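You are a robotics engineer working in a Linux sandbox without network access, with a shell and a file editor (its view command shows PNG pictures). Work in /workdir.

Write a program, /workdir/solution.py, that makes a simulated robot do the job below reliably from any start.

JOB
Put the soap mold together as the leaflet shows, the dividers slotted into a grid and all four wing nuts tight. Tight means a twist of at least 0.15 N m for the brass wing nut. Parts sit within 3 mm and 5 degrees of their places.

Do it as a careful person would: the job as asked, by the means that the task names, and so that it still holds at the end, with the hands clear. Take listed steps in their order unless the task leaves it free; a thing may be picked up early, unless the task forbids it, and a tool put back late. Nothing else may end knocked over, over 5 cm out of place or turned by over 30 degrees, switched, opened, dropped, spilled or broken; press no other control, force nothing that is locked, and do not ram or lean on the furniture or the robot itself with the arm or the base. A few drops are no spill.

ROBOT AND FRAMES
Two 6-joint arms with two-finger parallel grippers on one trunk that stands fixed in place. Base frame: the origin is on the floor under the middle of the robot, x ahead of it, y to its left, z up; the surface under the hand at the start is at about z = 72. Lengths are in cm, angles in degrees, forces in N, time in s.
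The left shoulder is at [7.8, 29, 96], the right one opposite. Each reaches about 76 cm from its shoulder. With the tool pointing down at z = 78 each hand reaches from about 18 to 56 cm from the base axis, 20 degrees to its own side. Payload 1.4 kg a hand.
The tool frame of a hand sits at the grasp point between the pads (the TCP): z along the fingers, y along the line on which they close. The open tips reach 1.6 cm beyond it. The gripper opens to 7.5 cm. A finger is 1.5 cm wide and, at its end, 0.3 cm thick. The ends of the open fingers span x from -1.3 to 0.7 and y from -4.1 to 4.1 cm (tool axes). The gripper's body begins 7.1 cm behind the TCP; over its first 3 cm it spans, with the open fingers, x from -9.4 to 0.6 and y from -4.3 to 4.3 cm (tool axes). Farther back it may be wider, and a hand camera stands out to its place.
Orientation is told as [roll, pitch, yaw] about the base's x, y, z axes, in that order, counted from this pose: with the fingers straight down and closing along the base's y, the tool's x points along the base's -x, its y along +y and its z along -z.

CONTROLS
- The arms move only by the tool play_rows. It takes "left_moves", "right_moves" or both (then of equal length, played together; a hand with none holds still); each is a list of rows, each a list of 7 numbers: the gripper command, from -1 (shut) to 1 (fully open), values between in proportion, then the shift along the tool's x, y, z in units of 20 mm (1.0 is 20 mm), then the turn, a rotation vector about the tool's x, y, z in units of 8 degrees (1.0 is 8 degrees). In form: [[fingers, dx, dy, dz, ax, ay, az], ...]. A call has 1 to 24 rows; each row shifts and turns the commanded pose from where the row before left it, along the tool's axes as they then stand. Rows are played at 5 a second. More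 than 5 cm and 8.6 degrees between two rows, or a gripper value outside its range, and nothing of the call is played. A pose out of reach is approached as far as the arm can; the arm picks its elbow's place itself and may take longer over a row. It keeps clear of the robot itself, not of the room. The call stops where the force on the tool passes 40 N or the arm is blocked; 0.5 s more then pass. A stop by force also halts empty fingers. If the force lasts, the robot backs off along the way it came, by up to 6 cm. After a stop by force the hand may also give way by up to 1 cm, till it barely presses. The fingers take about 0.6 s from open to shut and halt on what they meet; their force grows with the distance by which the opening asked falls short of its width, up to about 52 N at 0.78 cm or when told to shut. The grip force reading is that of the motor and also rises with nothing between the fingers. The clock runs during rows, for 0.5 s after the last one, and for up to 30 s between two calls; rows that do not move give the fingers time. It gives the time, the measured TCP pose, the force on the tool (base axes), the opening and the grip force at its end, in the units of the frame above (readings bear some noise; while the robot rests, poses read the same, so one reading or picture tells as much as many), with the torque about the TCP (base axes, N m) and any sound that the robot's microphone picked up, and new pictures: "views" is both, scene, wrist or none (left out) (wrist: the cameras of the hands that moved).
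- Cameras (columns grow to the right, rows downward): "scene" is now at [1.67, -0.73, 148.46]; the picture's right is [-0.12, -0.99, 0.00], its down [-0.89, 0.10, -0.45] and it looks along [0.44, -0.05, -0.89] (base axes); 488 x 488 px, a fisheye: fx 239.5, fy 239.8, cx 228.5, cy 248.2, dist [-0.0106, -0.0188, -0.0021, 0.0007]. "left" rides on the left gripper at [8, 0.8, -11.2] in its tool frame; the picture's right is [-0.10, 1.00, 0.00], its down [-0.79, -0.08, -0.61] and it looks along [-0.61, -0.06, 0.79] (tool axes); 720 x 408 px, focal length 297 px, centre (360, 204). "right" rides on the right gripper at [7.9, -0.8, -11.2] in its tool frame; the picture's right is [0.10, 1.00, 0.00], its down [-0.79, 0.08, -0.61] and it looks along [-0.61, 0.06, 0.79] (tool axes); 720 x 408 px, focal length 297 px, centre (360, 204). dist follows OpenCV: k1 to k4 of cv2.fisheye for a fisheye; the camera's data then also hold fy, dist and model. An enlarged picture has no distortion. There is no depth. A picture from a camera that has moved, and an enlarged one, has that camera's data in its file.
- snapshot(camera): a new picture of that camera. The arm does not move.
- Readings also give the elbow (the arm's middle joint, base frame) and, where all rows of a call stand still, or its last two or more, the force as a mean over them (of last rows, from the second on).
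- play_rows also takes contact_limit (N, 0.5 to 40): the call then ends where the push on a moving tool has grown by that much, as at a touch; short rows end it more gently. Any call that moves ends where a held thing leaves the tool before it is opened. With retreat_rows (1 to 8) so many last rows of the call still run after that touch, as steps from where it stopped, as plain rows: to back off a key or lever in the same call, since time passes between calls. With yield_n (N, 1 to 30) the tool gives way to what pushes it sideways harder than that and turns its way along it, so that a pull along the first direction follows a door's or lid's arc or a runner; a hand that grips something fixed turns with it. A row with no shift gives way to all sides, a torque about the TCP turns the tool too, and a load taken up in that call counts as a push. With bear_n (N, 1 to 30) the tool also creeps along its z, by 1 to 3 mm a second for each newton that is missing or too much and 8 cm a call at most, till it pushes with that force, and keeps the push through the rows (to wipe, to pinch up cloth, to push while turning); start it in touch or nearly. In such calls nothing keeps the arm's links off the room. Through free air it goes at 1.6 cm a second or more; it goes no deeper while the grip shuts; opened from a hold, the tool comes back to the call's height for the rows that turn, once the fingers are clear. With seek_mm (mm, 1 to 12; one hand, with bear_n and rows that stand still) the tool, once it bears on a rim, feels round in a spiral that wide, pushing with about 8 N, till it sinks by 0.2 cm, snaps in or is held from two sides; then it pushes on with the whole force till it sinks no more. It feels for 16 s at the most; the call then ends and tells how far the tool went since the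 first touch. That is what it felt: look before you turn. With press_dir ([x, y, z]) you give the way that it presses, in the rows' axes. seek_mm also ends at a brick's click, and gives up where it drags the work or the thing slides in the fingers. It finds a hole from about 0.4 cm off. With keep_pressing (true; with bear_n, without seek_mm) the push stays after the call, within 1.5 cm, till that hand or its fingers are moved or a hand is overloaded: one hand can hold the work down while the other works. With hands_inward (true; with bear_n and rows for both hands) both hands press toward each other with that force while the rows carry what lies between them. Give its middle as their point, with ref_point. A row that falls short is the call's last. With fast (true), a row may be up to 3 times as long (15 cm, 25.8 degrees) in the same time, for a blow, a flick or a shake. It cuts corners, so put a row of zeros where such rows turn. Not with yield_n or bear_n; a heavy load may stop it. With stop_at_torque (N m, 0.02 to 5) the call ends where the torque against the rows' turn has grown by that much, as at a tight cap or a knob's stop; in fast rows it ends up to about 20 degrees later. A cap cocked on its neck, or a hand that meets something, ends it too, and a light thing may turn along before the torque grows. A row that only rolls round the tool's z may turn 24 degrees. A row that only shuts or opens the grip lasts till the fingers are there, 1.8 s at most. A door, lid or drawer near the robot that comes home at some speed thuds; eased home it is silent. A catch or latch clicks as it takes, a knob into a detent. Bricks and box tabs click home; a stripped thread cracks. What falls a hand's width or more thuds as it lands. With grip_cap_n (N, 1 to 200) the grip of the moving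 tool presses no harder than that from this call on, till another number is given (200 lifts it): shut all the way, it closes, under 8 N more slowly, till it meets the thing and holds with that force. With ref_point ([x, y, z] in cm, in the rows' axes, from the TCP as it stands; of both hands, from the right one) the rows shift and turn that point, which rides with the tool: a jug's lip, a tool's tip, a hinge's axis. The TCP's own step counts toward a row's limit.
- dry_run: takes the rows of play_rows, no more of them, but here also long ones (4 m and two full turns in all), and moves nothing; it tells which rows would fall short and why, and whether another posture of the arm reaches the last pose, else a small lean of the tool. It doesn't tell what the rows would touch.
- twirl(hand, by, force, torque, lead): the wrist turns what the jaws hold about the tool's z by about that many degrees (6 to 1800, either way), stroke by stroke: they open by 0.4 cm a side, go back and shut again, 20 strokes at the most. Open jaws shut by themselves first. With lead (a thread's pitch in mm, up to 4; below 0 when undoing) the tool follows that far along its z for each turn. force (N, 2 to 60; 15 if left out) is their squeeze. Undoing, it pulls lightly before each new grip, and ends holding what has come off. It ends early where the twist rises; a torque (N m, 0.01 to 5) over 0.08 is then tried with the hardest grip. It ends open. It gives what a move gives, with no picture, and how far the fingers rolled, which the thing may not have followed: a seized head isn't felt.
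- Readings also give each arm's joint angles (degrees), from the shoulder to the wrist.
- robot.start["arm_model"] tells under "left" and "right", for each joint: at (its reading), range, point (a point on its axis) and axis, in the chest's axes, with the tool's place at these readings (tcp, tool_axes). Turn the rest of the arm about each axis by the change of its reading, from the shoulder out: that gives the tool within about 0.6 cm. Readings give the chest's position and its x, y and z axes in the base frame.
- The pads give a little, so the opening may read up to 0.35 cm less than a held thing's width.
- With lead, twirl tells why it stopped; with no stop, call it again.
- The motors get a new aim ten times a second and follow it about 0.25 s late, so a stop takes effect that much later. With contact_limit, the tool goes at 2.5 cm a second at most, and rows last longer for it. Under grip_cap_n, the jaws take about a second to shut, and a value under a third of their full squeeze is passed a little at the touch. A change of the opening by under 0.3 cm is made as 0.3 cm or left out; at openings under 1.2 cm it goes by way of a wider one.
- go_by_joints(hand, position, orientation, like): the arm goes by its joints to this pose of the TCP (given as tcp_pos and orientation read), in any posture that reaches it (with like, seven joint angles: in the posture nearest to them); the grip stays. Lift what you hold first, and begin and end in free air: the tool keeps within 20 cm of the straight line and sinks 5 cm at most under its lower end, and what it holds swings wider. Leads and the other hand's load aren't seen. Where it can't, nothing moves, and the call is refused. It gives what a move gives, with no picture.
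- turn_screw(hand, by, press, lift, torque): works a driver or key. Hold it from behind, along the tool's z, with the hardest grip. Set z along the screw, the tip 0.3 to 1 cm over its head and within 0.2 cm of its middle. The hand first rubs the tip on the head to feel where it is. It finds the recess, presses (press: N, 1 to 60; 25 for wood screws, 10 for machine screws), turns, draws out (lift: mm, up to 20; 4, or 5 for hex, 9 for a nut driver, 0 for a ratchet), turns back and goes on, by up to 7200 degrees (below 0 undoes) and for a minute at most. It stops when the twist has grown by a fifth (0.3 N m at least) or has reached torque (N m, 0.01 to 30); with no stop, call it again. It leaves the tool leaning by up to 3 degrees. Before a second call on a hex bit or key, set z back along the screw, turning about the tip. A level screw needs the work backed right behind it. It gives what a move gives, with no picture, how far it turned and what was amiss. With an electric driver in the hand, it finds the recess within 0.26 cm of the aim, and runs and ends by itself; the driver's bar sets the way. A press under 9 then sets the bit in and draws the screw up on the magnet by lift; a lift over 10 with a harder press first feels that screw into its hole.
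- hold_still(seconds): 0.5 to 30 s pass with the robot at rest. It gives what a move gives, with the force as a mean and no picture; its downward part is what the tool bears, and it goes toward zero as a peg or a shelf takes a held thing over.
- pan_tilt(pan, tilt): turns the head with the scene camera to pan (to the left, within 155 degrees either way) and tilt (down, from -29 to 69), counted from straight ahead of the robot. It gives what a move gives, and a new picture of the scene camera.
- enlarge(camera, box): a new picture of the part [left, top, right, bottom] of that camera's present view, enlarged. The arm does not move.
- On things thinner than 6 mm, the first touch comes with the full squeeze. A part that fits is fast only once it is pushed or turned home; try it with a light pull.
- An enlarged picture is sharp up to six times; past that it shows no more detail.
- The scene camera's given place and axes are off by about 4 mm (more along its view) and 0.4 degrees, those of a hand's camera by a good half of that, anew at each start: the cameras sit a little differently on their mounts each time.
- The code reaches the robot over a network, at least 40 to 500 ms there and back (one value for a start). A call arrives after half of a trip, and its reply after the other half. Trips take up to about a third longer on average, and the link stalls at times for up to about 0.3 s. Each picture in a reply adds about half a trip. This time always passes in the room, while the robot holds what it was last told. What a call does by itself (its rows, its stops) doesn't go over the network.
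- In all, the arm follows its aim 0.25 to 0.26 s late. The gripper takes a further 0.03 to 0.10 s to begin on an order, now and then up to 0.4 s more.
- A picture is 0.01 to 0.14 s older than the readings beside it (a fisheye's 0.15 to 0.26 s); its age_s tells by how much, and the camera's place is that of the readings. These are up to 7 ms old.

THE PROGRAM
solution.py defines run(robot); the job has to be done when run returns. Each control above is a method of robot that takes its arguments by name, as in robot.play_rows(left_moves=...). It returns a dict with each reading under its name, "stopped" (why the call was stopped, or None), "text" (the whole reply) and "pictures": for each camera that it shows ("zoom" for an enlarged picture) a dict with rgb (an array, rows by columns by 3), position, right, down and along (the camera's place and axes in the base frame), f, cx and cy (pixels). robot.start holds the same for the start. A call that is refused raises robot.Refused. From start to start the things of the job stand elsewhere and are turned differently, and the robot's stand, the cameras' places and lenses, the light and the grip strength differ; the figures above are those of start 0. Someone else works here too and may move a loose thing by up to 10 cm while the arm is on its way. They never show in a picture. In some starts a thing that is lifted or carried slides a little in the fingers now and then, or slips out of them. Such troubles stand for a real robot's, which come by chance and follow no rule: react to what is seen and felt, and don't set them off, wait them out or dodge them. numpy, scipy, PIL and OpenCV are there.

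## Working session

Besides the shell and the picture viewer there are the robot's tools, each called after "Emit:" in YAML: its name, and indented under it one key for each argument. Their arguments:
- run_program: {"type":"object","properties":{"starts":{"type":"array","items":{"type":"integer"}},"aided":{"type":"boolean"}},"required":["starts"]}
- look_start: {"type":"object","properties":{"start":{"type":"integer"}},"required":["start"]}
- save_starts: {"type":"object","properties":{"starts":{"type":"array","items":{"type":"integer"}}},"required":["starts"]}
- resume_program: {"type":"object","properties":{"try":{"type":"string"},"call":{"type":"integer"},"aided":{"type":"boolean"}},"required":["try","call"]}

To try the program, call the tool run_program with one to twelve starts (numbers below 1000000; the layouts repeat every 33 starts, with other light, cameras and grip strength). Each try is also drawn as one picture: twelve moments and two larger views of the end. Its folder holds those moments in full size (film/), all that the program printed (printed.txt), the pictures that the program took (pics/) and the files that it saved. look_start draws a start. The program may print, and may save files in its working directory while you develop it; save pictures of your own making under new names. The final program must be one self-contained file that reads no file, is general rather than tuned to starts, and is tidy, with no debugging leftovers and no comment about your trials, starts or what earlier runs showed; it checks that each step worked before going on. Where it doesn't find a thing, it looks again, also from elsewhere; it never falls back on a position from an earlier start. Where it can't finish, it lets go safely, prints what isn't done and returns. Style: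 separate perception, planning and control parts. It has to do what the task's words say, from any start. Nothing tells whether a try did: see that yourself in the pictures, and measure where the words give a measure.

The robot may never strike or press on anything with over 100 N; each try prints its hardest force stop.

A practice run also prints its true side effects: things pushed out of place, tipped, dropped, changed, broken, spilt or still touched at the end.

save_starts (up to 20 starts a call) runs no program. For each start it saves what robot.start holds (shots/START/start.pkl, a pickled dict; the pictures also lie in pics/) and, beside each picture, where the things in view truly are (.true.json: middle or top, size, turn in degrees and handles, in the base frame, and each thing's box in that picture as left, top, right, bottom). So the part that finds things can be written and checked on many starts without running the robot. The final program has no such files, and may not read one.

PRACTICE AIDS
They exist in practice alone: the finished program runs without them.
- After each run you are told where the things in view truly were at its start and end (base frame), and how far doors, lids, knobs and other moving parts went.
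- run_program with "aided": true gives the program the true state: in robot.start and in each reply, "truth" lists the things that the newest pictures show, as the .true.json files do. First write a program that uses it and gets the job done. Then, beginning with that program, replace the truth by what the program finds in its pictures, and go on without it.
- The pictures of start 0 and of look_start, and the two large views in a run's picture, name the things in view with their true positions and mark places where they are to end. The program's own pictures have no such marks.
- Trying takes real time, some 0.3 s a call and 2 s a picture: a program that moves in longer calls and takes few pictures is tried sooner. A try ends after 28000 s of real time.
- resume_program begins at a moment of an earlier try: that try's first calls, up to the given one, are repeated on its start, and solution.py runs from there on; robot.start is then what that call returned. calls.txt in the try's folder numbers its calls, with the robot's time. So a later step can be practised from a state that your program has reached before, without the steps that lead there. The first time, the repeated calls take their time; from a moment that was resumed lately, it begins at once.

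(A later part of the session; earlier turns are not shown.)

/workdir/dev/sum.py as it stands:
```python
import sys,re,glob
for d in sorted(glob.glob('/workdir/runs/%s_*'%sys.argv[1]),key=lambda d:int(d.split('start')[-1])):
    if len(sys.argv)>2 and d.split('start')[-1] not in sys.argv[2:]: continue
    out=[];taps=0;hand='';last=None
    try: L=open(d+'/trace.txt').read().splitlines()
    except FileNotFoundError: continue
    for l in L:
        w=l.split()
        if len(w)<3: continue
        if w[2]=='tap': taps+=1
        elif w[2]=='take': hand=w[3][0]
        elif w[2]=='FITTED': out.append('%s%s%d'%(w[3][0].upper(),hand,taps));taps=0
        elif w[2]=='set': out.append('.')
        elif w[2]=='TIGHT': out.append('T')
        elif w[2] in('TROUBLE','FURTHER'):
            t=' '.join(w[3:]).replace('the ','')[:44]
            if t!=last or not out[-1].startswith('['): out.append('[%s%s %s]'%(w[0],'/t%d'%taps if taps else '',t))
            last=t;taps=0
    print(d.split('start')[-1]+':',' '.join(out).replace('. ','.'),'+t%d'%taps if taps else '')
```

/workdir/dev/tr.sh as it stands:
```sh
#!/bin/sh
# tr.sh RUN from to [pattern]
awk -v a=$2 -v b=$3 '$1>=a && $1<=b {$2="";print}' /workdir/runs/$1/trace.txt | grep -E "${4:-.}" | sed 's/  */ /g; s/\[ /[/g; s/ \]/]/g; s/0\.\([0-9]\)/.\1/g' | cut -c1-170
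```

```bash
cd /workdir/dev/src; cat c_vision.py
```

```text
# ======================================================================================
# Perception: fitting the models' edges to pictures
# ======================================================================================

# A material's look on an upward face: log brightness, log(red / green), log(blue / green).
# The last number is the share of its colour that it keeps in deep shade.
LOOKS = np.array([
    [3.95, -0.28, 0.20, 0.0],   # TABLE
    [4.85, 0.30, -0.48, 0.6],   # PINE
    [4.35, 0.40, -0.50, 0.5],   # OAK
    [3.95, 0.28, -0.38, 0.2],   # RACK
    [3.70, 0.25, -0.12, 0.2],   # DARK
    [4.55, -0.32, -0.24, 0.4],  # GREEN
    [5.25, 0.04, -0.04, 0.0],   # WHITE
    [5.05, 0.05, -0.05, 0.0],   # SHEET
    [4.50, 0.07, -0.08, 0.0],   # LINER
    [4.20, 0.38, -0.58, 0.3],   # BRASS
    [4.20, 0.10, -0.08, 0.0],   # STEEL
    [3.30, 0.30, -0.30, 0.0],   # HOLE
    [3.60, 0.00, 0.05, 0.0],    # FINGER
    [4.00, 0.00, 0.05, 0.0],    # ROBOT
    [4.30, 0.00, 0.00, 0.0],    # UNKNOWN
])
SIDE_SHADE = 0.35            # how much darker an upright face is
BRIGHTNESS_WEIGHT = 0.5


def colour_miss(looks, expected):
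    """How far measured colours are from all that a material can show in light and shade."""
    colour, seen = expected[..., 1:3], looks[..., 1:]
    share = (seen * colour).sum(-1) / ((colour ** 2).sum(-1) + 1e-6)
    return np.linalg.norm(seen - colour * np.clip(share, expected[..., 3], 1.6)[..., None], axis=-1)


def told_pose(picture):
    axes = np.column_stack([picture["right"], picture["down"], picture["along"]])
    return frame(picture["position"], Rotation.from_matrix(axes).as_matrix())


class View:
    """One picture with its camera. The pose's columns are the picture's right, down and along."""

    def __init__(self, picture, pose=None, blockers=(), veils=(), tint=(0, 0, 0)):
        self.picture, self.rgb = picture, picture["rgb"].astype(np.float32)
        self.told = told_pose(picture)
        self.pose = self.told.copy() if pose is None else pose
        self.f, self.centre = picture["f"], np.array([picture["cx"], picture["cy"]]) - 0.5
        self.size = np.array(self.rgb.shape[1::-1])
        self._blockers = [(b.shape, inverse(self.pose) @ b.pose) for b in blockers]
        self._veils = [(b.shape, inverse(self.pose) @ b.pose) for b in veils]
        logs = np.log(cv2.GaussianBlur(self.rgb, (0, 0), 0.7) + 12)
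        self.looks = np.dstack([logs.mean(2), logs[..., 0] - logs[..., 1], logs[..., 2] - logs[..., 1]])
        self.looks -= np.float32(tint)

    @property
    def eye(self):
        return self.pose[:3, 3]

    @property
    def blockers(self):
        """The robot's own parts, which keep their place in the picture."""
        return [Body("robot", self.pose @ pose, shape) for shape, pose in self._blockers]

    @property
    def veils(self):
        """Parts of the robot that are only roughly known: what lies behind them may or may not show."""
        return [Body("robot", self.pose @ pose, shape) for shape, pose in self._veils]

    def project(self, points):
        """Pixels and depths of points."""
        local = (points - self.eye) @ self.pose[:3, :3]
        depth = local[..., 2]
        return self.centre + self.f * local[..., :2] / np.maximum(depth, 1e-3)[..., None], depth

    def rays(self, pixels):
        """Directions through pixels, scaled to a depth of one."""
        plane = (np.asarray(pixels, float) - self.centre) / self.f
        return np.concatenate([plane, np.ones_like(plane[..., :1])], -1) @ self.pose[:3, :3].T

    def on_level(self, pixels, z):
        rays = self.rays(pixels)
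        return self.eye + rays * ((z - self.eye[2]) / rays[..., 2])[..., None]

    def inside(self, pixels, margin=0):
        return ((pixels >= margin) & (pixels <= self.size - 1 - margin)).all(-1)

    def sample(self, image, pixels):
        grid = pixels.reshape(len(pixels), -1, 2).astype(np.float32)
        values = cv2.remap(image, grid, None, cv2.INTER_LINEAR, borderMode=cv2.BORDER_REPLICATE)
        return values.reshape(pixels.shape[:-1] + image.shape[2:])

    def covers(self, corners, pixels):
        """Which pixels lie within the picture of these corners' bounds."""
        spots, depth = self.project(corners)
        if depth.min() < 0.5:
            return np.full(len(pixels), depth.max() > 0.5)
        return ((pixels >= spots.min(0)) & (pixels <= spots.max(0))).all(1)

    def cast(self, pixels, bodies):
        """What each pixel should show: depth, number of the body (-1 for none), material, normal."""
        rays = self.rays(pixels)
        downward = rays[:, 2] < -0.05
        depth = np.where(downward, (TABLE_Z - self.eye[2]) / np.minimum(rays[:, 2], -0.05), 1e4)
        spot = self.eye + rays * depth[:, None]
        on_table = downward & (spot[:, 0] > 12) & (spot[:, 0] < 90) & (np.abs(spot[:, 1]) < 70)
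        material = np.where(on_table, TABLE, UNKNOWN)
        owner, normal = np.full(len(pixels), -1), np.tile(Z, (len(pixels), 1))
        for number, body in enumerate(bodies):
            near = np.nonzero(self.covers(apply(body.pose, body.shape.corners), pixels))[0]
            if not len(near):
                continue
            eye, local = apply(inverse(body.pose), self.eye), rays[near] @ body.pose[:3, :3]
            for solid in body.shape.solids:
                some = np.nonzero(self.covers(apply(body.pose, solid.corners), pixels[near]))[0]
                if not len(some):
                    continue
                rate = local[some] @ solid.planes[:, :3].T
                rate[np.abs(rate) < 1e-9] = 1e-9
                cross = -(solid.planes[:, :3] @ eye + solid.planes[:, 3]) / rate
                entries = np.where(rate < 0, cross, -np.inf)
                entry, leave = entries.max(1), np.where(rate > 0, cross, np.inf).min(1)
                hit = (entry < leave) & (entry > 0) & (entry < depth[near[some]] - 1e-6)
                index = near[some[hit]]
                depth[index], owner[index], material[index] = entry[hit], number, solid.material
                normal[index] = solid.planes[entries[hit].argmax(1), :3] @ body.pose[:3, :3].T
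        return depth, owner, material, normal


def tint_of(views, things):
    """A camera's colour cast, from what its views show of the upward faces of known things."""
    materials, looks = [], []
    for view in views:
        pixels = 3.0 + 6 * np.argwhere(np.ones(view.size // 6))
        _, _, material, normal = view.cast(pixels, things + view.blockers + view.veils)
        materials.append(np.where(normal[:, 2] > 0.9, material, UNKNOWN))
        looks.append(view.sample(view.looks, pixels[:, None])[:, 0])
    materials, looks = np.concatenate(materials), np.concatenate(looks)
    casts = [np.median(looks[materials == m], 0) - LOOKS[m, :3] for m in (TABLE, PINE, OAK, RACK, DARK, GREEN)
             if (materials == m).sum() > 10]
    return np.median(casts, 0) * (0, 1, 1)


def set_poses(movers, poses):
    for mover, pose in zip(movers, poses):
        mover.pose = pose


class Freedom:
    """A way in which bodies or views may be off together: spread holds one-sigma twists as columns."""

    def __init__(self, movers, pivot, spread):
        self.movers, self.pivot, self.spread = list(movers), np.array(pivot, float), spread
        self.state = np.zeros(spread.shape[1])

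    def step(self, change):
        twist = self.spread @ change
        for mover in self.movers:
            mover.pose = twisted(mover.pose, twist, self.pivot)
        self.pivot = self.pivot + twist[:3]
        self.state = self.state + change


def spread_of(shift, degrees, axes=np.eye(3)):
    """One-sigma twists: shifts along the axes and turns about them; zeros are left out."""
    spread = np.zeros((6, 6))
    spread[:3, :3] = axes * np.broadcast_to(shift, 3)
    spread[3:, 3:] = axes * np.broadcast_to(degrees, 3) * DEG
    return spread[:, np.abs(spread).sum(0) > 0]


def sliding(bodies, shift, degrees):
    """The freedom of things that stand on the table."""
    return Freedom(bodies, np.mean([b.position for b in bodies], 0),
                   spread_of((shift, shift, 0), (0, 0, degrees)))


class Edges:
    """The model edges that one view should show, and how well each offset across them fits."""

    def __init__(self, view, targets, scenery, gap):
        self.view = view
        bodies = list(targets) + [b for b in scenery if b not in targets] + view.blockers
        found = [self._facing(body, gap) for body in targets]
        self.owner = np.concatenate([np.full(len(f[0]), i) for i, f in enumerate(found)])
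        self.points, self.pixels, self.across, self.depth = (np.concatenate(c) for c in zip(*found))
        count = len(self.owner)
        probes = np.concatenate([self.pixels + side * self.across for side in (-1.2, 1.2, -0.05, 0.05)])
        depth, owner, material, normal = (a.reshape(4, count, *a.shape[1:]) for a in view.cast(probes, bodies))
        hidden = depth[2:].min(0) < self.depth - 0.12
        same = (material[0] == material[1]) & ((normal[0] * normal[1]).sum(1) > 0.9) \
            & (np.abs(depth[0] - depth[1]) < 0.3 + 6 * self.depth / view.f)
        keep = ~hidden & ~same & (owner[:2] == self.owner).any(0) & (material[:2] != ROBOT).all(0)
        self.materials = material[:2]
        self.expected = LOOKS[material[:2]]
        self.expected[..., 0] -= SIDE_SHADE * (1 - np.clip(normal[:2, :, 2], 0, 1))
        self.materials, self.expected = self.materials[:, keep], self.expected[:, keep]
        for name in ("owner", "points", "pixels", "across", "depth"):
            setattr(self, name, getattr(self, name)[keep])
        self.veiled = view.cast(self.pixels, view.veils)[1] >= 0

    def _facing(self, body, gap):
        """Points on a body's outline and on its creases that face the camera, about gap pixels apart."""
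        shape, view = body.shape, self.view
        sight = apply(inverse(body.pose), view.eye) - shape.points
        front1, front2 = (sight * shape.normals1).sum(1) > 0, (sight * shape.normals2).sum(1) > 0
        keep = np.nonzero((front1 != front2) | (front1 & shape.crease))[0]
        points = apply(body.pose, shape.points[keep])
        pixels, depth = view.project(points)
        along = (view.project(points + 0.01 * shape.tangents[keep] @ body.pose[:3, :3].T)[0] - pixels) / 0.01
        apart = np.linalg.norm(along, axis=1) * shape.spacing[keep]
        good = (depth > 2) & view.inside(pixels, 4) & (shape.rank[keep] < apart / gap) & (apart > 0.3)
        return points[good], pixels[good], unit(along[good])[:, ::-1] * (1, -1), depth[good]

    def rates(self, targets, freedom):
        """Pixels by which each point moves across its edge for one sigma of a freedom."""
        view = self.view
        sign = np.array([body in freedom.movers for body in targets], float)[self.owner] \
            - (view in freedom.movers)
        back = -(self.across * (self.pixels - view.centre)).sum(1) / view.f
        pull = np.column_stack([self.across, back]) @ view.pose[:3, :3].T * (view.f / self.depth)[:, None]
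        return np.hstack([pull, np.cross(self.points - freedom.pivot, pull)]) @ freedom.spread * sign[:, None]

    def _profile(self, image, offsets):
        line = self.pixels[:, None] + self.across[:, None] * offsets[..., None]
        along = self.across[:, None, ::-1] * (1.2, -1.2)
        return sum(self.view.sample(image, line + k * along) for k in (-1, 0, 1)) / 3

    def scores(self, reach):
        """For whole-pixel offsets within reach: how much the picture there looks like this edge."""
        looks = self._profile(self.view.looks, np.arange(-reach - 2.0, reach + 3)[None])
        sides = np.stack([looks[:, :-4], looks[:, 4:]])
        weights = np.array([BRIGHTNESS_WEIGHT, 1, 1])
        step = (looks[:, 3:-1] + looks[:, 4:] - looks[:, :-4] - looks[:, 1:-3]) * weights / 2
        wanted = ((self.expected[1] - self.expected[0])[:, :3] * weights)[:, None]
        size = np.linalg.norm(wanted, axis=2)
        known = self.materials != UNKNOWN
        signed = (known.all(0) & (self.materials[0] != self.materials[1]))[:, None] & (size > 0.15)
        hue = wanted * (0, 1, 1)
        along = np.maximum((step * wanted).sum(2) / np.maximum(size, 0.1),
                           (step * hue).sum(2) / np.maximum(np.linalg.norm(hue, axis=2), 0.3))
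        self.contrast = np.maximum(np.where(signed, along, 0.7 * np.linalg.norm(step, axis=2)), 0)
        strength = self.contrast ** 2 / (self.contrast ** 2 + (0.2 * np.clip(size, 0.25, 0.8)) ** 2)
        slack = 0.15 + 0.1 * size + 0.15 * np.isin(self.materials, (STEEL, WHITE, HOLE))[..., None]
        miss = (colour_miss(sides, self.expected[:, :, None]) / slack) ** 2
        return strength * np.exp(-0.5 * (miss * known[..., None]).sum(0))

    def sharpen(self, offsets):
        """Moves whole-pixel offsets onto the steepest change of colour."""
        steps = np.arange(-3, 3.01, 0.5)
        colours = self._profile(self.view.rgb, offsets[:, None] + steps)
        way = unit(colours[:, 9:11].mean(1) - colours[:, 2:4].mean(1))
        slope = np.maximum(np.einsum("nsc,nc->ns", colours[:, 2:] - colours[:, :-2], way), 0)
        slope = np.maximum(slope - 0.3 * slope[:, 3:8].max(1, keepdims=True), 0) + 1e-6
        centre = np.zeros(len(offsets))
        for _ in range(3):
            weight = slope * np.exp(-0.5 * ((steps[1:-1] - centre[:, None]) / 1.3) ** 2)
            centre = (weight * steps[1:-1]).sum(1) / weight.sum(1)
        return offsets + centre


class Match:
    """The outcome of a fit: how well each body's edges are borne out, and what doubt is left."""

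    def __init__(self, targets, seen, agreement, freedoms, covariance):
        self.targets, self.agreement = targets, agreement
        self.owner = np.concatenate([np.zeros(0, int)] + [edges.owner for edges in seen])
        self.veiled = np.concatenate([np.zeros(0, bool)] + [edges.veiled for edges in seen])
        self.freedoms, self.covariance = freedoms, covariance

    def _of(self, bodies):
        return np.isin(self.owner, [self.targets.index(b) for b in bodies or self.targets])

    def expected(self, *bodies):
        """How many edge points should show."""
        return float(np.where(self.veiled, self.agreement, 1)[self._of(bodies)].sum())

    def support(self, *bodies):
        return float(self.agreement[self._of(bodies)].sum())

    def quality(self, *bodies):
        return self.support(*bodies) / (self.expected(*bodies) + 3)

    def doubt(self, mover, point, against=None):
        """The standard deviation of a mover's point along x, y and z, against another mover's."""
        rates = np.hstack([
            (f.spread[:3] + np.cross(f.spread[3:].T, point - f.pivot).T)
            * ((mover in f.movers) - (against in f.movers)) for f in self.freedoms])
        return np.sqrt(np.diag(rates @ self.covariance @ rates.T))


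def search_freedoms(scores, rates, state, reach, random):
    """The step that puts most edge points on likely edges, by a narrowing random search."""
    if len(scores) > 500:
        some = random.choice(len(scores), 500, replace=False)
        scores, rates = scores[some], rates[some]
    rows = np.arange(len(scores)) * scores.shape[1]
    mean, root = -state, np.eye(len(state))
    for _ in range(9):
        blur = max(0.3 * np.median(np.linalg.norm(rates @ root, axis=1)), 0.8)
        field = ndimage.gaussian_filter1d(ndimage.maximum_filter1d(scores, 2 * int(blur / 2) + 1, axis=1),
                                          blur * 0.7, axis=1, mode="constant")
        field[:, [0, -1]] = field.mean(1, keepdims=True)
        steps = mean + random.standard_normal((700, len(state))) @ root.T
        offsets = np.clip(np.rint(steps @ rates.T + reach), 0, 2 * reach).astype(np.intp)
        worth = field.ravel()[offsets + rows].mean(1) - 0.002 * ((steps + state) ** 2).sum(1)
        best = steps[np.argsort(-worth)[:35]]
        mean = best[:12].mean(0)
        root = np.linalg.cholesky(0.75 * (best - mean).T @ (best - mean) / 35 + 0.25 * root @ root.T
                                  + 1e-9 * np.eye(len(state)))
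    return mean


def fit(views, targets, freedoms, scenery=(), searches=1, gap=6.0):
    """Moves bodies and views within their freedoms till the targets' edges lie on the pictures' edges."""
    random = np.random.default_rng(1)
    splits = np.cumsum([len(f.state) for f in freedoms])[:-1]
    match = Match(targets, [], np.zeros(0), freedoms, np.eye(sum(len(f.state) for f in freedoms)))
    for stage in range(searches + 2):
        seen = [e for e in (Edges(view, targets, scenery, gap) for view in views) if len(e.owner)]
        if not seen:
            break
        state = np.concatenate([f.state for f in freedoms])
        rates = np.vstack([np.hstack([e.rates(targets, f) for f in freedoms]) for e in seen])
        reach = 5
        if stage < searches:
            reach = int(np.clip(2.5 * np.percentile(np.linalg.norm(rates, axis=1), 80) + 3, 6, 70))
        scores = np.vstack([e.scores(reach) for e in seen])
        step = search_freedoms(scores, rates, state, reach, random) if stage < searches else 0 * state
        contrast = np.vstack([e.contrast for e in seen])
        peaks = scores * (contrast >= ndimage.maximum_filter1d(contrast, 3, axis=1))
        bounds = np.cumsum([len(e.owner) for e in seen])[:-1]
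        for width in (2.5, 1.5, 1.0) if stage <= searches else (1.2, 0.8):
            apart = np.arange(-reach, reach + 1) - (rates @ step)[:, None]
            pick = (peaks / (1 + (apart / width) ** 2)).argmax(1)
            worth = peaks[np.arange(len(pick)), pick]
            offsets = np.concatenate([e.sharpen(o) for e, o in zip(seen, np.split(pick - reach, bounds))])
            for _ in range(4):
                agreement = worth / (1 + ((offsets - rates @ step) / width) ** 2) ** 2
                information = rates.T @ (rates * agreement[:, None]) + np.eye(len(state))
                step = np.linalg.solve(information, rates.T @ (agreement * offsets) - state)
        for freedom, change in zip(freedoms, np.split(step, splits)):
            freedom.step(change)
        agreement = worth / (1 + ((offsets - rates @ step) / 1.3) ** 4)
        match = Match(targets, seen, agreement, freedoms, np.linalg.inv(information))
    return match
```

```bash
cd /workdir/dev/src; cat c_vision2.py
```

```text
# ======================================================================================
# Perception: finding things on the table
# ======================================================================================

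def ramp(values, start, end):
    return np.clip((values - start) / (end - start), 0, 1)


def likeness(looks, material):
    """From 0 to 1, how much pixels look like a material."""
    light, red, blue = np.moveaxis(looks, -1, 0)
    warm, leafy = red - blue, -(red + blue) / 2
    if material == TABLE:
        return ramp(warm, -0.05, -0.2) * ramp(leafy, 0.2, 0.12)
    if material == GREEN:
        return ramp(leafy, 0.1, 0.2) * ramp(red, -0.02, -0.15)
    if material == DARK:
        return ramp(red, 0.0, 0.15) * ramp(light, 4.3, 4.0) * ramp(blue, -0.45, -0.3)
    if material in (WHITE, SHEET):
        return ramp(np.abs(warm - 0.1), 0.45, 0.3) * ramp(light, 4.1, 4.6) * ramp(leafy, 0.2, 0.1)
    if material == PINE:
        return ramp(warm, 0.3, 0.5) * ramp(light, 3.6, 4.2)
    return ramp(warm, 0.2, 0.5)


def rest_pose(kind, rotation):
    """The pose of a thing turned so, on the table over the origin."""
    corners = np.vstack([solid.corners for solid in SHAPES[kind].solids]) @ rotation.T
    return frame((0, 0, TABLE_Z - corners[:, 2].min()), rotation)


def footprint(body):
    """The convex outline of a body seen from straight above."""
    return cv2.convexHull(apply(body.pose, body.shape.corners)[:, :2].astype(np.float32))[:, 0]


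def overlap(a, b):
    """The area that two bodies' footprints share."""
    return cv2.intersectConvexConvex(footprint(a), footprint(b))[0]


class TableMap:
    """Views from one place, laid onto the table's plane."""

    CELL = 0.2
    ORIGIN, SIZE = np.array([8.0, -80.0]), np.array([480, 780])

    def __init__(self, views):
        self.views, self.eye = views, views[0].eye
        spots = self.ORIGIN + self.CELL * np.moveaxis(np.indices(self.SIZE), 0, -1)
        spots = np.dstack([spots, np.full(self.SIZE, TABLE_Z)])
        self.looks, best = np.zeros((*self.SIZE, 3), np.float32), np.zeros(self.SIZE)
        for view in views:
            pixels, depth = view.project(spots)
            inset = np.minimum(pixels, view.size - 1 - pixels).min(2) * (depth > 1)
            better = inset > best
            self.looks[better], best[better] = view.sample(view.looks, pixels)[better], inset[better]
        self.unknown = best <= 0
        blue = cv2.morphologyEx((likeness(self.looks, TABLE) > 0.7).astype(np.uint8), cv2.MORPH_OPEN,
                                np.ones((9, 9), np.uint8))
        count, labels, stats, _ = cv2.connectedComponentsWithStats(blue)
        large = np.isin(labels, 1 + np.nonzero(stats[1:, 4] > 0.1 * stats[1:, 4].max(initial=0))[0])
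        self.table = np.zeros(self.SIZE, np.uint8)
        if large.any():
            cv2.fillConvexPoly(self.table, cv2.convexHull(np.argwhere(large)[:, ::-1]), 1)

    def cells(self, points):
        """Where points appear in the map, as rows and columns."""
        drop = np.maximum(self.eye[2] - points[..., 2:], 1.0)
        spots = self.eye[:2] + (points[..., :2] - self.eye[:2]) * (self.eye[2] - TABLE_Z) / drop
        return (spots - self.ORIGIN) / self.CELL

    def bears(self, body):
        """Whether all of a body stands on the part of the table that is seen."""
        cells = np.clip(np.rint((footprint(body) - self.ORIGIN) / self.CELL).astype(int), 0, self.SIZE - 1)
        return bool(cv2.dilate(self.table, np.ones((9, 9), np.uint8))[tuple(cells.T)].all())

    def covered(self, bodies):
        mask = np.zeros(self.SIZE, np.uint8)
        for body in bodies:
            for solid in body.shape.solids:
                cells = np.rint(self.cells(apply(body.pose, solid.corners))).astype(np.int32)
                cv2.fillConvexPoly(mask, cv2.convexHull(cells[:, ::-1].copy()), 1)
        return cv2.dilate(mask, np.ones((3, 3), np.uint8)) > 0

    def _probes(self, pieces, centre):
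        """Cells just inside and just outside the outlines of convex pieces, counted from a centre."""
        inside, outside = [], []
        for corners in pieces:
            outline = cv2.convexHull((self.cells(corners) - self.cells(centre)).astype(np.float32))[:, 0]
            for a, b in zip(outline, np.roll(outline, 1, 0)):
                count = int(min(length(b - a) / 6 + 0.7, 14 / len(pieces) + 2))
                spots = a + (b - a) * ((np.arange(count) + 0.5) / max(count, 1))[:, None]
                normal = unit(b - a)[::-1] * (1, -1)
                normal *= np.sign(normal @ (a - outline.mean(0)))
                inside.append(spots - 1.5 * normal)
                outside.append(spots + 2.5 * normal)
        return (np.rint(np.vstack(spots)).astype(int) for spots in (inside, outside))

    def candidates(self, pieces, material, known, yaws, count, spacing=0.4):
        """The likeliest shifts and turns, as poses, of convex pieces of one material."""
        field = likeness(self.looks, material)
        hidden = self.covered(known) | self.unknown
        middle = np.vstack(pieces).mean(0)
        spots = self.ORIGIN + spacing * np.argwhere(np.ones((self.SIZE * self.CELL / spacing).astype(int)))
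        spots = spots[self.table[tuple(((spots - self.ORIGIN) / self.CELL + 0.5).astype(int).T)] > 0]
        cells = np.rint(self.cells(np.column_stack([spots, np.full(len(spots), middle[2])]))).astype(int)
        cells = np.clip(cells, 0, self.SIZE - 1)
        near = cv2.dilate(field * ~hidden, np.ones((4 * len(pieces) ** 2 - 3,) * 2, np.uint8))
        keep = near[tuple(cells.T)] > 0.6
        spots, cells = spots[keep], cells[keep]
        field[hidden] = 0.3
        found = []
        blocks = np.floor(spots / (0.15 * (self.eye[2] - TABLE_Z)))
        for block in np.unique(blocks, axis=0):
            some = (blocks == block).all(1)
            centre = np.r_[spots[some].mean(0), middle[2]]
            for yaw in yaws:
                pose = flat(*centre, yaw) @ frame(-middle)
                inside, outside = (
                    field[tuple(np.moveaxis(np.clip(cells[some, None] + probes, 0, self.SIZE - 1), 2, 0))].mean(1)
                    for probes in self._probes([apply(pose, piece) for piece in pieces], centre))
                worth = inside - 0.8 * outside
                found += [(worth[i], *spots[some][i], yaw) for i in np.argsort(-worth)[:2]]
        picked = []
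        for worth, x, y, yaw in sorted(found, reverse=True):
            if worth > 0.2 and len(picked) < count and all(np.hypot(x - a, y - b) > 2.5 for a, b, _ in picked):
                picked.append((x, y, yaw))
        return [flat(x, y, middle[2], yaw) @ frame(-middle) for x, y, yaw in picked]

    def blobs(self, material, known, least, most):
        """The middles of unexplained patches of a material, with areas between least and most."""
        mask = (likeness(self.looks, material) > 0.5) & ~self.covered(known) & ~self.unknown
        mask = cv2.morphologyEx(mask.astype(np.uint8), cv2.MORPH_CLOSE, np.ones((3, 3), np.uint8))
        mask = cv2.morphologyEx(mask, cv2.MORPH_OPEN, np.ones((2, 2), np.uint8))
        _, _, stats, middles = cv2.connectedComponentsWithStats(mask)
        return [self.ORIGIN + self.CELL * middle[::-1] for stat, middle in zip(stats[1:], middles[1:])
                if least < stat[4] * self.CELL ** 2 < most and self.table[tuple(middle[::-1].astype(int))]]


def best_fit(views, groups, scenery, shift, degrees, gap=4.0):
    """Fits alternative groups of bodies on the table; gives them with their qualities, best first."""
    rated = [(fit(views, group, [sliding(group, shift, degrees)], scenery, gap=gap).quality(), group)
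             for group in groups]
    return sorted(rated, key=lambda pair: -pair[0])


def standing_candidates(table, kind, known):
    """Walls or bars that may stand on the table, each with the quality of its fit."""
    home = rest_pose(kind, np.eye(3))
    poses = table.candidates([apply(home, SHAPES[kind].corners)], DARK if kind == "bar" else PINE, known,
                             np.arange(0, 180, 4) * DEG, 6)
    rated = best_fit(table.views, [[Body(kind, pose @ home)] for pose in poses], known, 0.4, 2.5)
    return [(quality, body) for quality, (body,) in rated if table.bears(body)]


def turned_round(body):
    return Body(body.kind, twisted(body.pose, np.r_[0, 0, 0, Z * np.pi], body.position))


def find_base(table, known):
    sheet = SHAPES["base"].solids[1].corners + Z * TABLE_Z
    poses = table.candidates([sheet], SHEET, known, np.arange(-90, 90, 4) * DEG, 3, spacing=0.6)
    rated = best_fit(table.views, [[Body("base", pose @ frame(Z * TABLE_Z))] for pose in poses], known, 0.5, 2.5)
    return rated[0][1] if rated and rated[0][0] > LEAST_QUALITY else []


def find_leaflet(table, known):
    foot = np.array([(x, y, TABLE_Z + z) for x, z in ((0, 0), (2.5, 4.7)) for y in both(21.0)])
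    poses = table.candidates([foot], SHEET, known, np.arange(-45, 45, 3) * DEG, 4, spacing=0.6)
    rated = best_fit(table.views, [[Body("leaflet", pose @ frame(Z * TABLE_Z))] for pose in poses], known, 1.0, 2)
    return rated[0][1] if rated and rated[0][0] > LEAST_QUALITY else []


def find_rack(table, kind, known):
    """A full rack, followed by its dividers."""
    colour, material, count = ("green", GREEN, 4) if kind == "green rack" else ("white", WHITE, 2)
    homes = [frame((0, (i - (count - 1) / 2) * RACK_PITCH, TABLE_Z + RACK_FLOOR + DIVIDER_HEIGHT / 2))
             for i in range(count)]
    upper = SHAPES[colour + " divider"].corners.clip((-99, -99, -0.5), 99)
    poses = table.candidates([apply(home, upper) for home in homes], material, known,
                             np.arange(-90, 90, 4) * DEG, 3)
    groups = [[Body(kind, pose @ frame(Z * TABLE_Z))]
              + [Body(colour + " divider", pose @ home) for home in homes] for pose in poses]
    rated = best_fit(table.views, groups, known, 0.4, 2.5)
    return rated[0][1] if rated and rated[0][0] > LEAST_QUALITY else []


NUT_LYING, NUT_NOSED = turn(X * 90 * DEG), turn(X * 121 * DEG)      # on its side, and tipped onto its wings


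def lies(body):
    """Whether a body is a nut that does not stand on its foot."""
    return body.kind == "nut" and body.pose[2, 2] < 0.5


def level_pose(body):
    """A body's pose; for a nut on its side, with its wings rolled level."""
    if not lies(body) or body.pose[2, 2] < -0.3:
        return body.pose
    return frame(body.position, turn(Z * np.arctan2(body.pose[0, 2], -body.pose[1, 2])) @ NUT_LYING)


def resting_freedoms(group, shift, degrees):
    """How things on the table may be off; a nut on its side may also have rolled."""
    first = group[0]
    freedoms = [sliding(group, shift, degrees)]
    if lies(first) and first.pose[2, 2] > -0.3:
        freedoms.append(Freedom(group, first.position, spread_of(0, (0, 0, 12), first.pose[:3, :3])))
    return freedoms


def identify_nut(views, spot, scenery, shift):
    """The nut that fits best with its middle near a spot, lying or standing, and the fit's quality."""
    rated = []
    for rest, span in ((NUT_LYING, 360), (NUT_NOSED, 360), (np.eye(3), 180)):
        for yaw in np.arange(0, span, 36) * DEG:
            pose = rest_pose("nut", turn(Z * yaw) @ rest)
            nut = Body("nut", shifted(pose, np.r_[spot - 0.85 * pose[:2, 2], 0]))
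            rated.append((fit(views, [nut], resting_freedoms([nut], shift, 14), scenery, gap=2.0).quality(), nut))
    return max(rated, key=lambda pair: pair[0])


def brass_near(views, point, scenery):
    """The middle of the unexplained brass that a hand's views show round a point on the table."""
    spot = point[:2]
    for view, radius in ((views[0], 4.0), (views[0], 2.4)):
        grid = np.array(list(itertools.product(np.arange(-radius, radius, 0.15), repeat=2)))
        spots = spot + grid[np.linalg.norm(grid, axis=1) < radius]
        pixels = view.project(np.column_stack([spots, np.full(len(spots), TABLE_Z + 0.75)]))[0]
        weights = likeness(view.sample(view.looks, pixels[:, None])[:, 0], BRASS) * view.inside(pixels) \
            * (view.cast(pixels, scenery + view.blockers)[1] < 0)
        if weights.sum() > 15:
            spot = weights @ spots / weights.sum()
    return spot


def nut_candidates(table, known):
    spots = table.blobs(BRASS, known, 0.8, 9)
    return [identify_nut(table.views, spot + (table.eye[:2] - spot) * 0.75 / (table.eye[2] - TABLE_Z), known, 0.25)
            for spot in spots]


def find_parts(table, kind, known, count, bias=lambda body: 0):
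    """Up to count loose parts of a kind, among what the known things leave unexplained."""
    rated = nut_candidates(table, known) if kind == "nut" else standing_candidates(table, kind, known)
    found = []
    for quality, body in sorted(rated, key=lambda pair: -pair[0] - bias(pair[1])):
        if min(quality, quality + bias(body)) > LEAST_QUALITY and len(found) < count \
                and all(overlap(body, other) < 2 for other in known + found):
            found.append(body)
    if kind.endswith("wall"):
        for wall in found:
            face_grooves(table.views, wall, known + found)
    return found


def find_moved(views, group, scenery):
    """Searches the ground round a group of bodies for where it has gone; tells whether it was found."""
    before, pivot = [body.pose for body in group], group[0].position
    targets = [body for body in group if body.kind not in ROUGH_KINDS] or group
    rated = []
    for x, y, yaw in itertools.product(np.arange(-10, 11, 4.0), np.arange(-10, 11, 4.0), np.array([0, -18, 18]) * DEG):
        if np.hypot(x, y) < 12:
            set_poses(group, [twisted(pose, np.r_[x, y, 0, Z * yaw], pivot) for pose in before])
            match = fit(views, targets, [sliding(group, 1.3, 6)], scenery, searches=2, gap=14.0)
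            rated.append((match.quality() * min(match.expected() / 30, 1), [body.pose for body in group]))
    quality, poses = max(rated, key=lambda pair: pair[0])
    set_poses(group, poses if quality > 0.35 else before)
    return quality > 0.35


def face_grooves(views, wall, scenery):
    """Turns a wall round if its grooves show on the other side."""
    others = [b for b in scenery if b is not wall]
    wall.pose = best_fit(views, [[wall], [turned_round(wall)]], others, 0.05, 0.3, gap=2.0)[0][1][0].pose


LEAST_QUALITY = 0.25
ROUGH_KINDS = ("leaflet", "white rack", "green rack")     # their models are too rough to measure by


def rigid_groups(things):
    """Each rack with the dividers in it, and every other thing alone."""
    racks = [body for body in things if body.kind.endswith("rack")]
    groups = [[rack] + [b for b in things if b.kind.endswith("divider") and overlap(rack, b) > 2]
              for rack in racks]
    return groups + [[body] for body in things if not any(body in group for group in groups)]


KIT = {"base": 1, "leaflet": 1, "green rack": 1, "white rack": 1, "long wall": 2, "short wall": 2, "bar": 2, "nut": 4}


def lacking(things):
    """How many things of each kind are still to be found."""
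    return collections.Counter(KIT) - collections.Counter(body.kind for body in things)


def survey(views, known=()):
    """The things of the kit, other than those known, that views from one place show on the table."""
    table, things = TableMap(views), list(known)
    for kind, count in lacking(known).items():
        if kind == "base":
            things += find_base(table, things)
        elif kind == "leaflet":
            things += find_leaflet(table, things)
        elif kind.endswith("rack"):
            things += find_rack(table, kind, things)
        else:
            things += find_parts(table, kind, things, count)
    return things[len(known):]


def qualities(views, things):
    """For each thing that the views should show well enough to tell, how well they bear it out."""
    targets = [body for body in things if body.kind not in ROUGH_KINDS]
    match = fit(views, targets, [Freedom([view], view.eye, spread_of(0.02, 0.02)) for view in views], things,
                searches=0, gap=4.0)
    return {body: match.quality(body) for body in targets if match.expected(body) > (8 if body.kind == "nut" else 25)}
```

```bash
cd /workdir; grep -l seek_mm dev/e*.py; python3 dev/sum.py 036; sh dev/tr.sh 036_start12 60 260 "tap|align|FITTED|take" | head -40
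```

```text
1: ....Ll2 Ll1 Sr1 .Sr6 Wl1 Wl1 Gr1 Gr1 Gr5 [447/t4 green divider sticks on way to its seat] Gr8 Bl14 [803/t28 bar does not go into its seat] Br4 Nr28 T [1367/t28 nut does not go into its seat] +t18
2: .[37 nut is not where it was] ..[84 left arm was stopped: stopped in row 4 (left] Ll15 .Lr1 .Sr2 .Sr6 [566/t28 white divider does not go into its seat] +t1
3: ....Ll7 .Lr3 Sl1 [259 short wall has slipped out of fingers] [269 short wall is not where it was] 
4: ...Ll2 .Lr5 .Sr3 Sr1 Wl1 Wl1 [371/t3 green divider sticks on way to its seat] Gr1 Gr1 Gr1 Gr1 Br4 Bl22 Nr3 T .Nr1 [897 fingers did not close well on nut in mold] T .Nr3 T [1102 no way to take nut] 
5: ....Ll4 .Ll1 Sr1 .Sr1 Wl4 Wl1 Gr2 Gr1 Gr1 Gr1 Br2 [644/t28 bar does not go into its seat] +t8
6: ...[71 nut did not come to sit well in fingers] .Lr1 Ll1 Sr5 .Sl8 Wl3 Wl6 Gr1 [492/t6 green divider sticks on way to its seat] Gr2 Gr4 Gr2 Bl1 Br1 Nr5 T Nl8 T Nl4 T .Nr3 T T [1266 fingers did not close well on nut in mold] T T 
8: ...Ll1 Ll2 Sr1 .Sr1 Wl3 Wl1 Gr5 [348/t1 green divider sticks on way to its seat] Gr8 Gr1 Gr1 Bl2 .Br6 Nr2 T .[931/t28 nut does not go into its seat] Nl8 T Nr12 [1200 nut has not stayed in mold] 
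9: ....Ll2 .Ll5 Sr2 .Sl4 Wl13 Wl18 Gr1 Gr1 [596/t2 green divider has not stayed in mold] Gr1 [632 no way to take green divider] 
11: ...Ll3 Ll2 Sr20 .Sl18 Wl8 Wl3 Gr5 Gr1 [707/t13 green divider sticks on way to its seat] Gr9 Gr1 [1008/t28 bar does not go into its seat] Br1 Bl14 Nl1 T Nr4 T Nr5 
12: .[233/t28 long wall does not go into its seat] Ll1 .Ll16 [743/t28 short wall does not go into its seat] Sr5 .Sl6 Wl5 Wl1 Gr1 Gr1 Gr1 Gr1 [1201 bar is not where it was] Bl1 Br7 .Nr1 T .Nl1 
13: ...Ll1 .[138 long wall has slipped out of fingers] [148 long wall is not where it was] 
14: ..[60 nut is not where it was] .[93 a path leaves arm's reach] Ll5 .Ll5 Sr2 .Sl20 Wl6 Wl1 [518/t1 green divider sticks on way to its seat] Gr1 Gr1 [597/t1 green divider sticks on way to its seat] [802/t28 green divider does not go into its seat] [1262/t5 green divider sticks on way to its seat] +t1
64 tap [0. 0.] False [.04 -0. .69 .06 0. .35] [.04 -.06 .26 .03 -.06 -.15] [.02 -.08 .25 .02 -.08 -.11] err [-.09 .11 -.08] t1
70 tap [-0. 0.] False [.01 -.03 .34 .02 -.03 .23] [.27 -.24 .07 .27 -.24 .07] [.31 -.27 .06 .33 -.27 .1] err [-.02 .16 -.07] t1
73 tap [0. -.04] False [.01 -.05 .41 .04 -.05 .35] [.25 -.21 .09 .25 -.21 .1] [.22 -.22 .02 .22 -.22 0.] err [.01 .2 -.03] t0
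78 tap [.04 .05] False [-0. .08 .44 .01 .08 .27] [.2 -.08 .17 .2 -.08 .09] [.26 -.15 .1 .25 -.15 .07] err [-.08 .07 -.06] t1
81 align .86 .74 [-.05 -.13 -.1 -.09 -.14 -.08] [.02 -.01 -.1] err [.04 .09 -.08] t0 -18.0
87 tap [-.08 -.01] False [.07 -.09 .54 .09 -.09 .33] [.09 -.09 .18 .11 -.09 -.06] [.26 -.21 .13 .28 -.2 -.02] err [-.05 .01 -.09] t1
91 tap [.08 -.05] False [.02 -.03 .41 .01 -.03 .36] [.22 -.13 .02 .3 -.13 -.04] [.27 -.2 -.01 .34 -.2 -.01] err [-.03 .02 -.06] t1
98 tap [-.03 .1] False [0. .05 .63 -.04 .05 .43] [.12 -.05 .18 .06 -.05 -.01] [.12 -.03 .1 .09 -.03 -.08] err [-.1 .07 -.14] t0
101 tap [-.05 -.1] False [-.07 -.05 .37 -.09 -.05 .39] [.23 -.35 .13 .21 -.35 .37] [.18 -.36 -.06 .15 -.36 .12] err [-.05 .08 -.11] t1
104 align .86 .75 [-.01 -.07 .01 0. -.07 .08] [-.03 -.01 -.13] err [.1 .06 -.15] t0 -18.0
110 tap [.11 .04] False [.06 -.03 .5 .08 -.03 .51] [.31 -.1 .17 .36 -.1 .16] [.44 -.2 .12 .48 -.2 .2] err [.02 .03 .01] t1
117 tap [-.12 .05] False [-.09 0. .43 -.01 .01 .33] [.06 -.1 .1 .05 -.1 -.03] [.04 -.13 .1 .03 -.13 -.02] err [-.06 .09 -.01] t0
124 tap [.06 -.12] False [-.04 -.01 .52 -.01 -.01 .39] [.15 -.28 -.02 .19 -.27 .06] [.2 -.29 .02 .26 -.29 .11] err [.03 .05 .02] t0
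131 tap [.04 .14] False [-.02 .18 .54 -.04 .18 .25] [.28 -.02 .25 .26 -.02 .06] [.28 -.03 .21 .25 -.03 .05] err [-.06 .08 -.02] t1
134 align .86 .74 [-.13 .04 -.08 -.1 .04 -.01] [-.03 -.02 -.28] err [.1 .07 -.14] t0 -17.0
138 tap [-.13 -.07] False [-.17 -.08 .39 -.18 -.08 .53] [.15 -.23 .18 .15 -.23 .43] [.15 -.28 .11 .13 -.28 .4] err [.02 -.03 .01] t1
145 tap [.15 -.03] False [.15 -.01 .47 .17 -.01 .42] [.36 -.11 -.03 .4 -.11 -.01] [.36 -.13 .01 .4 -.13 .02] err [-.04 .1 -.03] t1
149 tap [-.09 .13] False [-.08 .1 .24 -.09 .1 .12] [.04 .03 .09 .02 .03 -.01] [.02 .01 .04 -0. .01 -.02] err [.01 .03 .06] t0
156 tap [-.02 -.17] False [.02 -.21 .37 .05 -.21 .58] [.2 -.35 .03 .23 -.35 .32] [.18 -.37 0. .18 -.37 .29] err [-.02 -.01 0.] t1
159 align .86 .74 [-.02 .04 -.27 .07 .04 -.25] [-.01 -.02 -.26] err [.03 .07 -.15] t0 -17.0
164 tap [.13 .11] False [.13 .15 .56 .09 .15 .45] [.08 .11 .07 .02 .11 -.13] [.06 .08 .06 -.01 .08 -.11] err [-.07 .09 -.07] t0
171 tap [-.18 .01] False [-.16 .08 .43 -.12 .08 .42] [-.17 -.03 -.09 -.16 -.03 -.09] [-.18 -.06 -.05 -.18 -.06 -.04] err [-.05 .07 -.19] t1
176 tap [.13 -.13] False [.17 -.12 .24 .18 -.12 .31] [.35 -.2 .08 .37 -.2 .18] [.43 -.23 .05 .48 -.23 .26] err [-.07 .11 -.09] t1
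180 tap [-.01 .19] False [-.01 .15 .45 -.01 .15 .31] [.04 .11 .13 -.01 .11 -.12] [.01 .15 .16 -.01 .15 -.09] err [-.11 .05 -.11] t1
183 align .87 .74 [.1 -.09 -.04 .11 -.09 .14] [-.03 -.01 -.47] err [.09 .06 -.15] t0 -18.0
186 tap [-.13 -.15] False [-.08 -.16 .25 -.11 -.15 .55] [-.05 -.2 -.08 -.09 -.2 .15] [-.04 -.21 -.06 -.08 -.21 .17] err [-.05 .04 -.09] t0
192 tap [.2 .03] False [.17 -.02 .53 .18 -.02 .39] [.29 -.05 .15 .3 -.05 -.05] [.34 -.08 .13 .36 -.08 .01] err [.04 .03 -.07] t1
196 tap [-.17 .12] False [-.13 .11 .39 -.15 .1 .27] [.16 -.1 0. .13 -.1 -.03] [.15 -.16 -.03 .12 -.16 .03] err [.03 .08 -.05] t0
203 tap [.05 -.21] False [.08 -.17 .31 .11 -.17 .39] [.21 -.44 -.05 .23 -.44 .22] [.2 -.43 -.02 .22 -.43 .25] err [.01 .02 -.03] t1
206 align .86 .74 [.01 -.03 -.08 .08 -.03 -.03] [-.03 -.01 -.58] err [.04 .1 -.15] t0 -17.0
212 tap [.11 .19] False [-.01 .21 .36 -.04 .22 .12] [.21 .07 .19 .17 .06 .06] [.17 .07 .17 .12 .07 .03] err [-.08 .08 -.05] t1
219 tap [-.21 -.07] False [-.19 -.04 .36 -.19 -.04 .36] [-.2 -.02 -.02 -.17 -.02 -.02] [-.15 -.02 -.13 -.13 -.02 -.11] err [-.03 .11 -.06] t0
225 tap [.2 -.09] False [.21 -.14 .44 .22 -.14 .38] [.18 -.11 .02 .2 -.11 -.14] [.33 -.2 0. .35 -.2 -.07] err [-.06 .12 -.08] t0
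232 tap [-.09 .21] False [-.09 .21 .56 -.12 .21 .35] [-.04 .19 .06 -.07 .19 -.07] [-.09 .13 -.07 -.13 .13 -.16] err [-.11 .05 -.06] t0
237 align .87 .74 [.15 -.02 .36 .17 -.02 .48] [-0. .01 -.24] err [.04 .11 -.07] t1 -18.0
243 tap [0. 0.] False [-.08 -.02 .08 -.07 -.01 .18] [.03 .03 -.03 .06 .03 -.05] [.04 -0. -.05 .05 -0. -.05] err [.05 .02 0.] t0
248 tap [-0. 0.] False [-0. -.02 .25 -.05 -.02 .43] [-.04 -.01 -.09 -.09 -.01 -.03] [-.01 -.06 -.11 -.09 -.06 -.03] err [.07 .07 -.01] t0
253 tap [0. -.04] False [.02 -.09 .24 .06 -.09 .47] [.1 -.11 .13 .1 -.11 .35] [.08 -.1 -.01 .09 -.1 .19] err [.09 .15 .04] t0
256 tap [.04 .05] False [.04 .09 .37 .06 .09 .31] [.22 -.04 .23 .22 -.04 .23] [.24 -.05 .19 .26 -.05 .26] err [.04 .08 -.02] t0
259 align .87 .75 [-.2 .22 -.19 -.18 .23 -.4] [.01 -0. -.05] err [.02 .03 -.09] t1 -17.0
```

```bash
cd /workdir; ls dev | tr '\n' ' '; grep -l seek runs/*/calls.txt | head; grep -l bear_n runs/*/calls.txt | head; head -5 runs/036_start12/calls.txt | cut -c1-200; ls runs | tr '\n' ' ' | sed 's/_start/:/g'; df -h /workdir | tail -1
```

```text
calls.py e1.py e10.py e11.py e12.py e13.py e14.py e15.py e16.py e17.py e18.py e19.py e2.py e20.py e21.py e22.py e23.py e24.py e3.py e4.py e5.py e6.py e7.py e8.py e9.py ed.py explib.py explib2.py kin.py layouts.pkl lib.py mk.sh mont.py p.py plot.py rig.py src sum.py t1.py t1.txt t10.py t11.py t12.py t13.py t14.py t15.py t16.py t17.py t18.py t19.py t2.py t20.py t21.py t22.py t23.py t24.py t25.py t26.py t27.py t28.py t29.py t3.py t30.py t31.py t32.py t33.py t34.py t35.py t36.py t37.py t38.py t39.py t4.py t40.py t41.py t42.py t43.py t44.py t45.py t46.py t5.py t6.py t7.py t8.py t9.py tr.sh 1 2.9 s play_rows
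2 4.5 s pan_tilt
3 5.1 s enlarge
4 5.7 s enlarge
5 6.2 s enlarge
002:1 003:0 004:0 005:0 006:0 007:0 008:0 008:1 008:2 008:3 008:4 008:5 008:6 008:7 008:8 008:9 009:0 010:0 010:1 010:2 011:0 011:3 011:4 011:5 012:0 012:5 013:0 014:10 014:11 014:12 014:13 014:14 014:15 014:16 014:17 014:18 014:19 015:0 016:0 017:0 017:11 018:0 018:11 018:3 019:0 019:3 020:0 020:11 020:3 021:0 021:11 021:12 021:3 021:7 022:0 022:11 022:3 023:0 023:11 023:3 023:7 024:0 024:11 024:3 024:7 025:0 025:11 025:3 026:11 027:0 027:11 027:7 027:9 028:7 029:7 030:0 030:10 030:11 030:3 030:7 030:9 031:7 032:7 033:7 034:7 035:7 036:1 036:11 036:12 036:13 036:14 036:2 036:3 036:4 036:5 036:6 036:8 036:9 037:12 037:5 038:12 /dev/vda        252G  4.8G   77G   6% /
```

```bash
cd /workdir; cat > /tmp/g.py <<'E'
import glob,pickle,collections
for f in sorted(glob.glob('/workdir/runs/*/log.pkl')):
    try: L=pickle.load(open(f,'rb'))
    except Exception as e: continue
    c=collections.Counter(k for x in L for k in (x[1] if isinstance(x[1],dict) else {}) if k in('seek_mm','bear_n','yield_n','contact_limit','lead'))
    if c: print(f.split('/')[3],dict(c))
E
python3 /tmp/g.py; ls runs/036_start12/state*; ls runs/036_start5/state* runs/036_start1/state*; cat dev/e24.py
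```

```text
005_start0 {'contact_limit': 1}
006_start0 {'contact_limit': 1}
runs/036_start12/state_0013_calibrated.pkl
runs/036_start12/state_0049_drawn.pkl
runs/036_start12/state_0440_long_wall.pkl
runs/036_start12/state_0558_long_wall.pkl
runs/036_start12/state_0976_short_wall.pkl
runs/036_start12/state_1040_short_wall.pkl
runs/036_start12/state_1090_white_divider.pkl
runs/036_start12/state_1111_white_divider.pkl
runs/036_start12/state_1132_green_divider.pkl
runs/036_start12/state_1153_green_divider.pkl
runs/036_start12/state_1175_green_divider.pkl
runs/036_start12/state_1198_green_divider.pkl
runs/036_start12/state_1230_bar.pkl
runs/036_start12/state_1287_bar.pkl
runs/036_start12/state_1329_nut.pkl
runs/036_start12/state_1415_tight.pkl
runs/036_start12/state_1472_nut.pkl
runs/036_start1/state_0013_calibrated.pkl
runs/036_start1/state_0113_drawn.pkl
runs/036_start1/state_0137_long_wall.pkl
runs/036_start1/state_0157_long_wall.pkl
runs/036_start1/state_0183_short_wall.pkl
runs/036_start1/state_0252_short_wall.pkl
runs/036_start1/state_0276_white_divider.pkl
runs/036_start1/state_0299_white_divider.pkl
runs/036_start1/state_0322_green_divider.pkl
runs/036_start1/state_0346_green_divider.pkl
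runs/036_start1/state_0393_green_divider.pkl
runs/036_start1/state_0511_green_divider.pkl
runs/036_start1/state_0618_bar.pkl
runs/036_start1/state_0839_bar.pkl
runs/036_start1/state_1047_nut.pkl
runs/036_start1/state_1149_tight.pkl
runs/036_start5/state_0013_calibrated.pkl
runs/036_start5/state_0111_drawn.pkl
runs/036_start5/state_0153_long_wall.pkl
runs/036_start5/state_0189_long_wall.pkl
runs/036_start5/state_0214_short_wall.pkl
runs/036_start5/state_0265_short_wall.pkl
runs/036_start5/state_0309_white_divider.pkl
runs/036_start5/state_0330_white_divider.pkl
runs/036_start5/state_0362_green_divider.pkl
runs/036_start5/state_0385_green_divider.pkl
runs/036_start5/state_0407_green_divider.pkl
runs/036_start5/state_0430_green_divider.pkl
runs/036_start5/state_0460_bar.pkl
def go(robot):
    MAX_CALLS[0]=900;MAX_WALL[0]=1500
    rig=Rig(robot);R=np.random.default_rng(3);out=[]
    goal={a:solve_joints(frame((44,12*a.side,88),turn(Z*(60*DEG*a.side))@TOOL_DOWN),a.side) for a in rig.arms}
    rig.follow({a:spaced(a.side,[a.joints,goal[a]],2.5) for a in rig.arms})
    C={a:a.command.copy() for a in rig.arms}
    def do(tag,d,rows=1):
        if d is None: rig.pause(1.0)
        else: rig.send({a:[C[a]+np.array(x)*DEG for x in (d if np.ndim(d)==2 else [d]*rows)] for a in rig.arms})
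        out.append((tag,[(a.command-C[a])/DEG for a in rig.arms],[(a.joints-C[a])/DEG for a in rig.arms]))
    z=np.zeros(6)
    for k in range(4): do('zero',z)
    for s in (1.5,-1.5):
        do('step',z+s)
        for k in range(2): do('hold',None)
        for k in range(4): do('zero',z+s)
        do('zero10',z+s,10)
    for s in np.r_[np.arange(-1.4,1.5,.1),np.arange(1.5,-1.5,-.1)]: do('ramp',z+s)
    for j in (1,2,3):
        do('reset',z)
        for s in np.r_[np.arange(0,1.5,.15),np.arange(1.5,-1.5,-.15)]: do('ramp%d'%j,np.eye(6)[j]*s)
    pickle.dump(out,open('steps.pkl','wb'))
```

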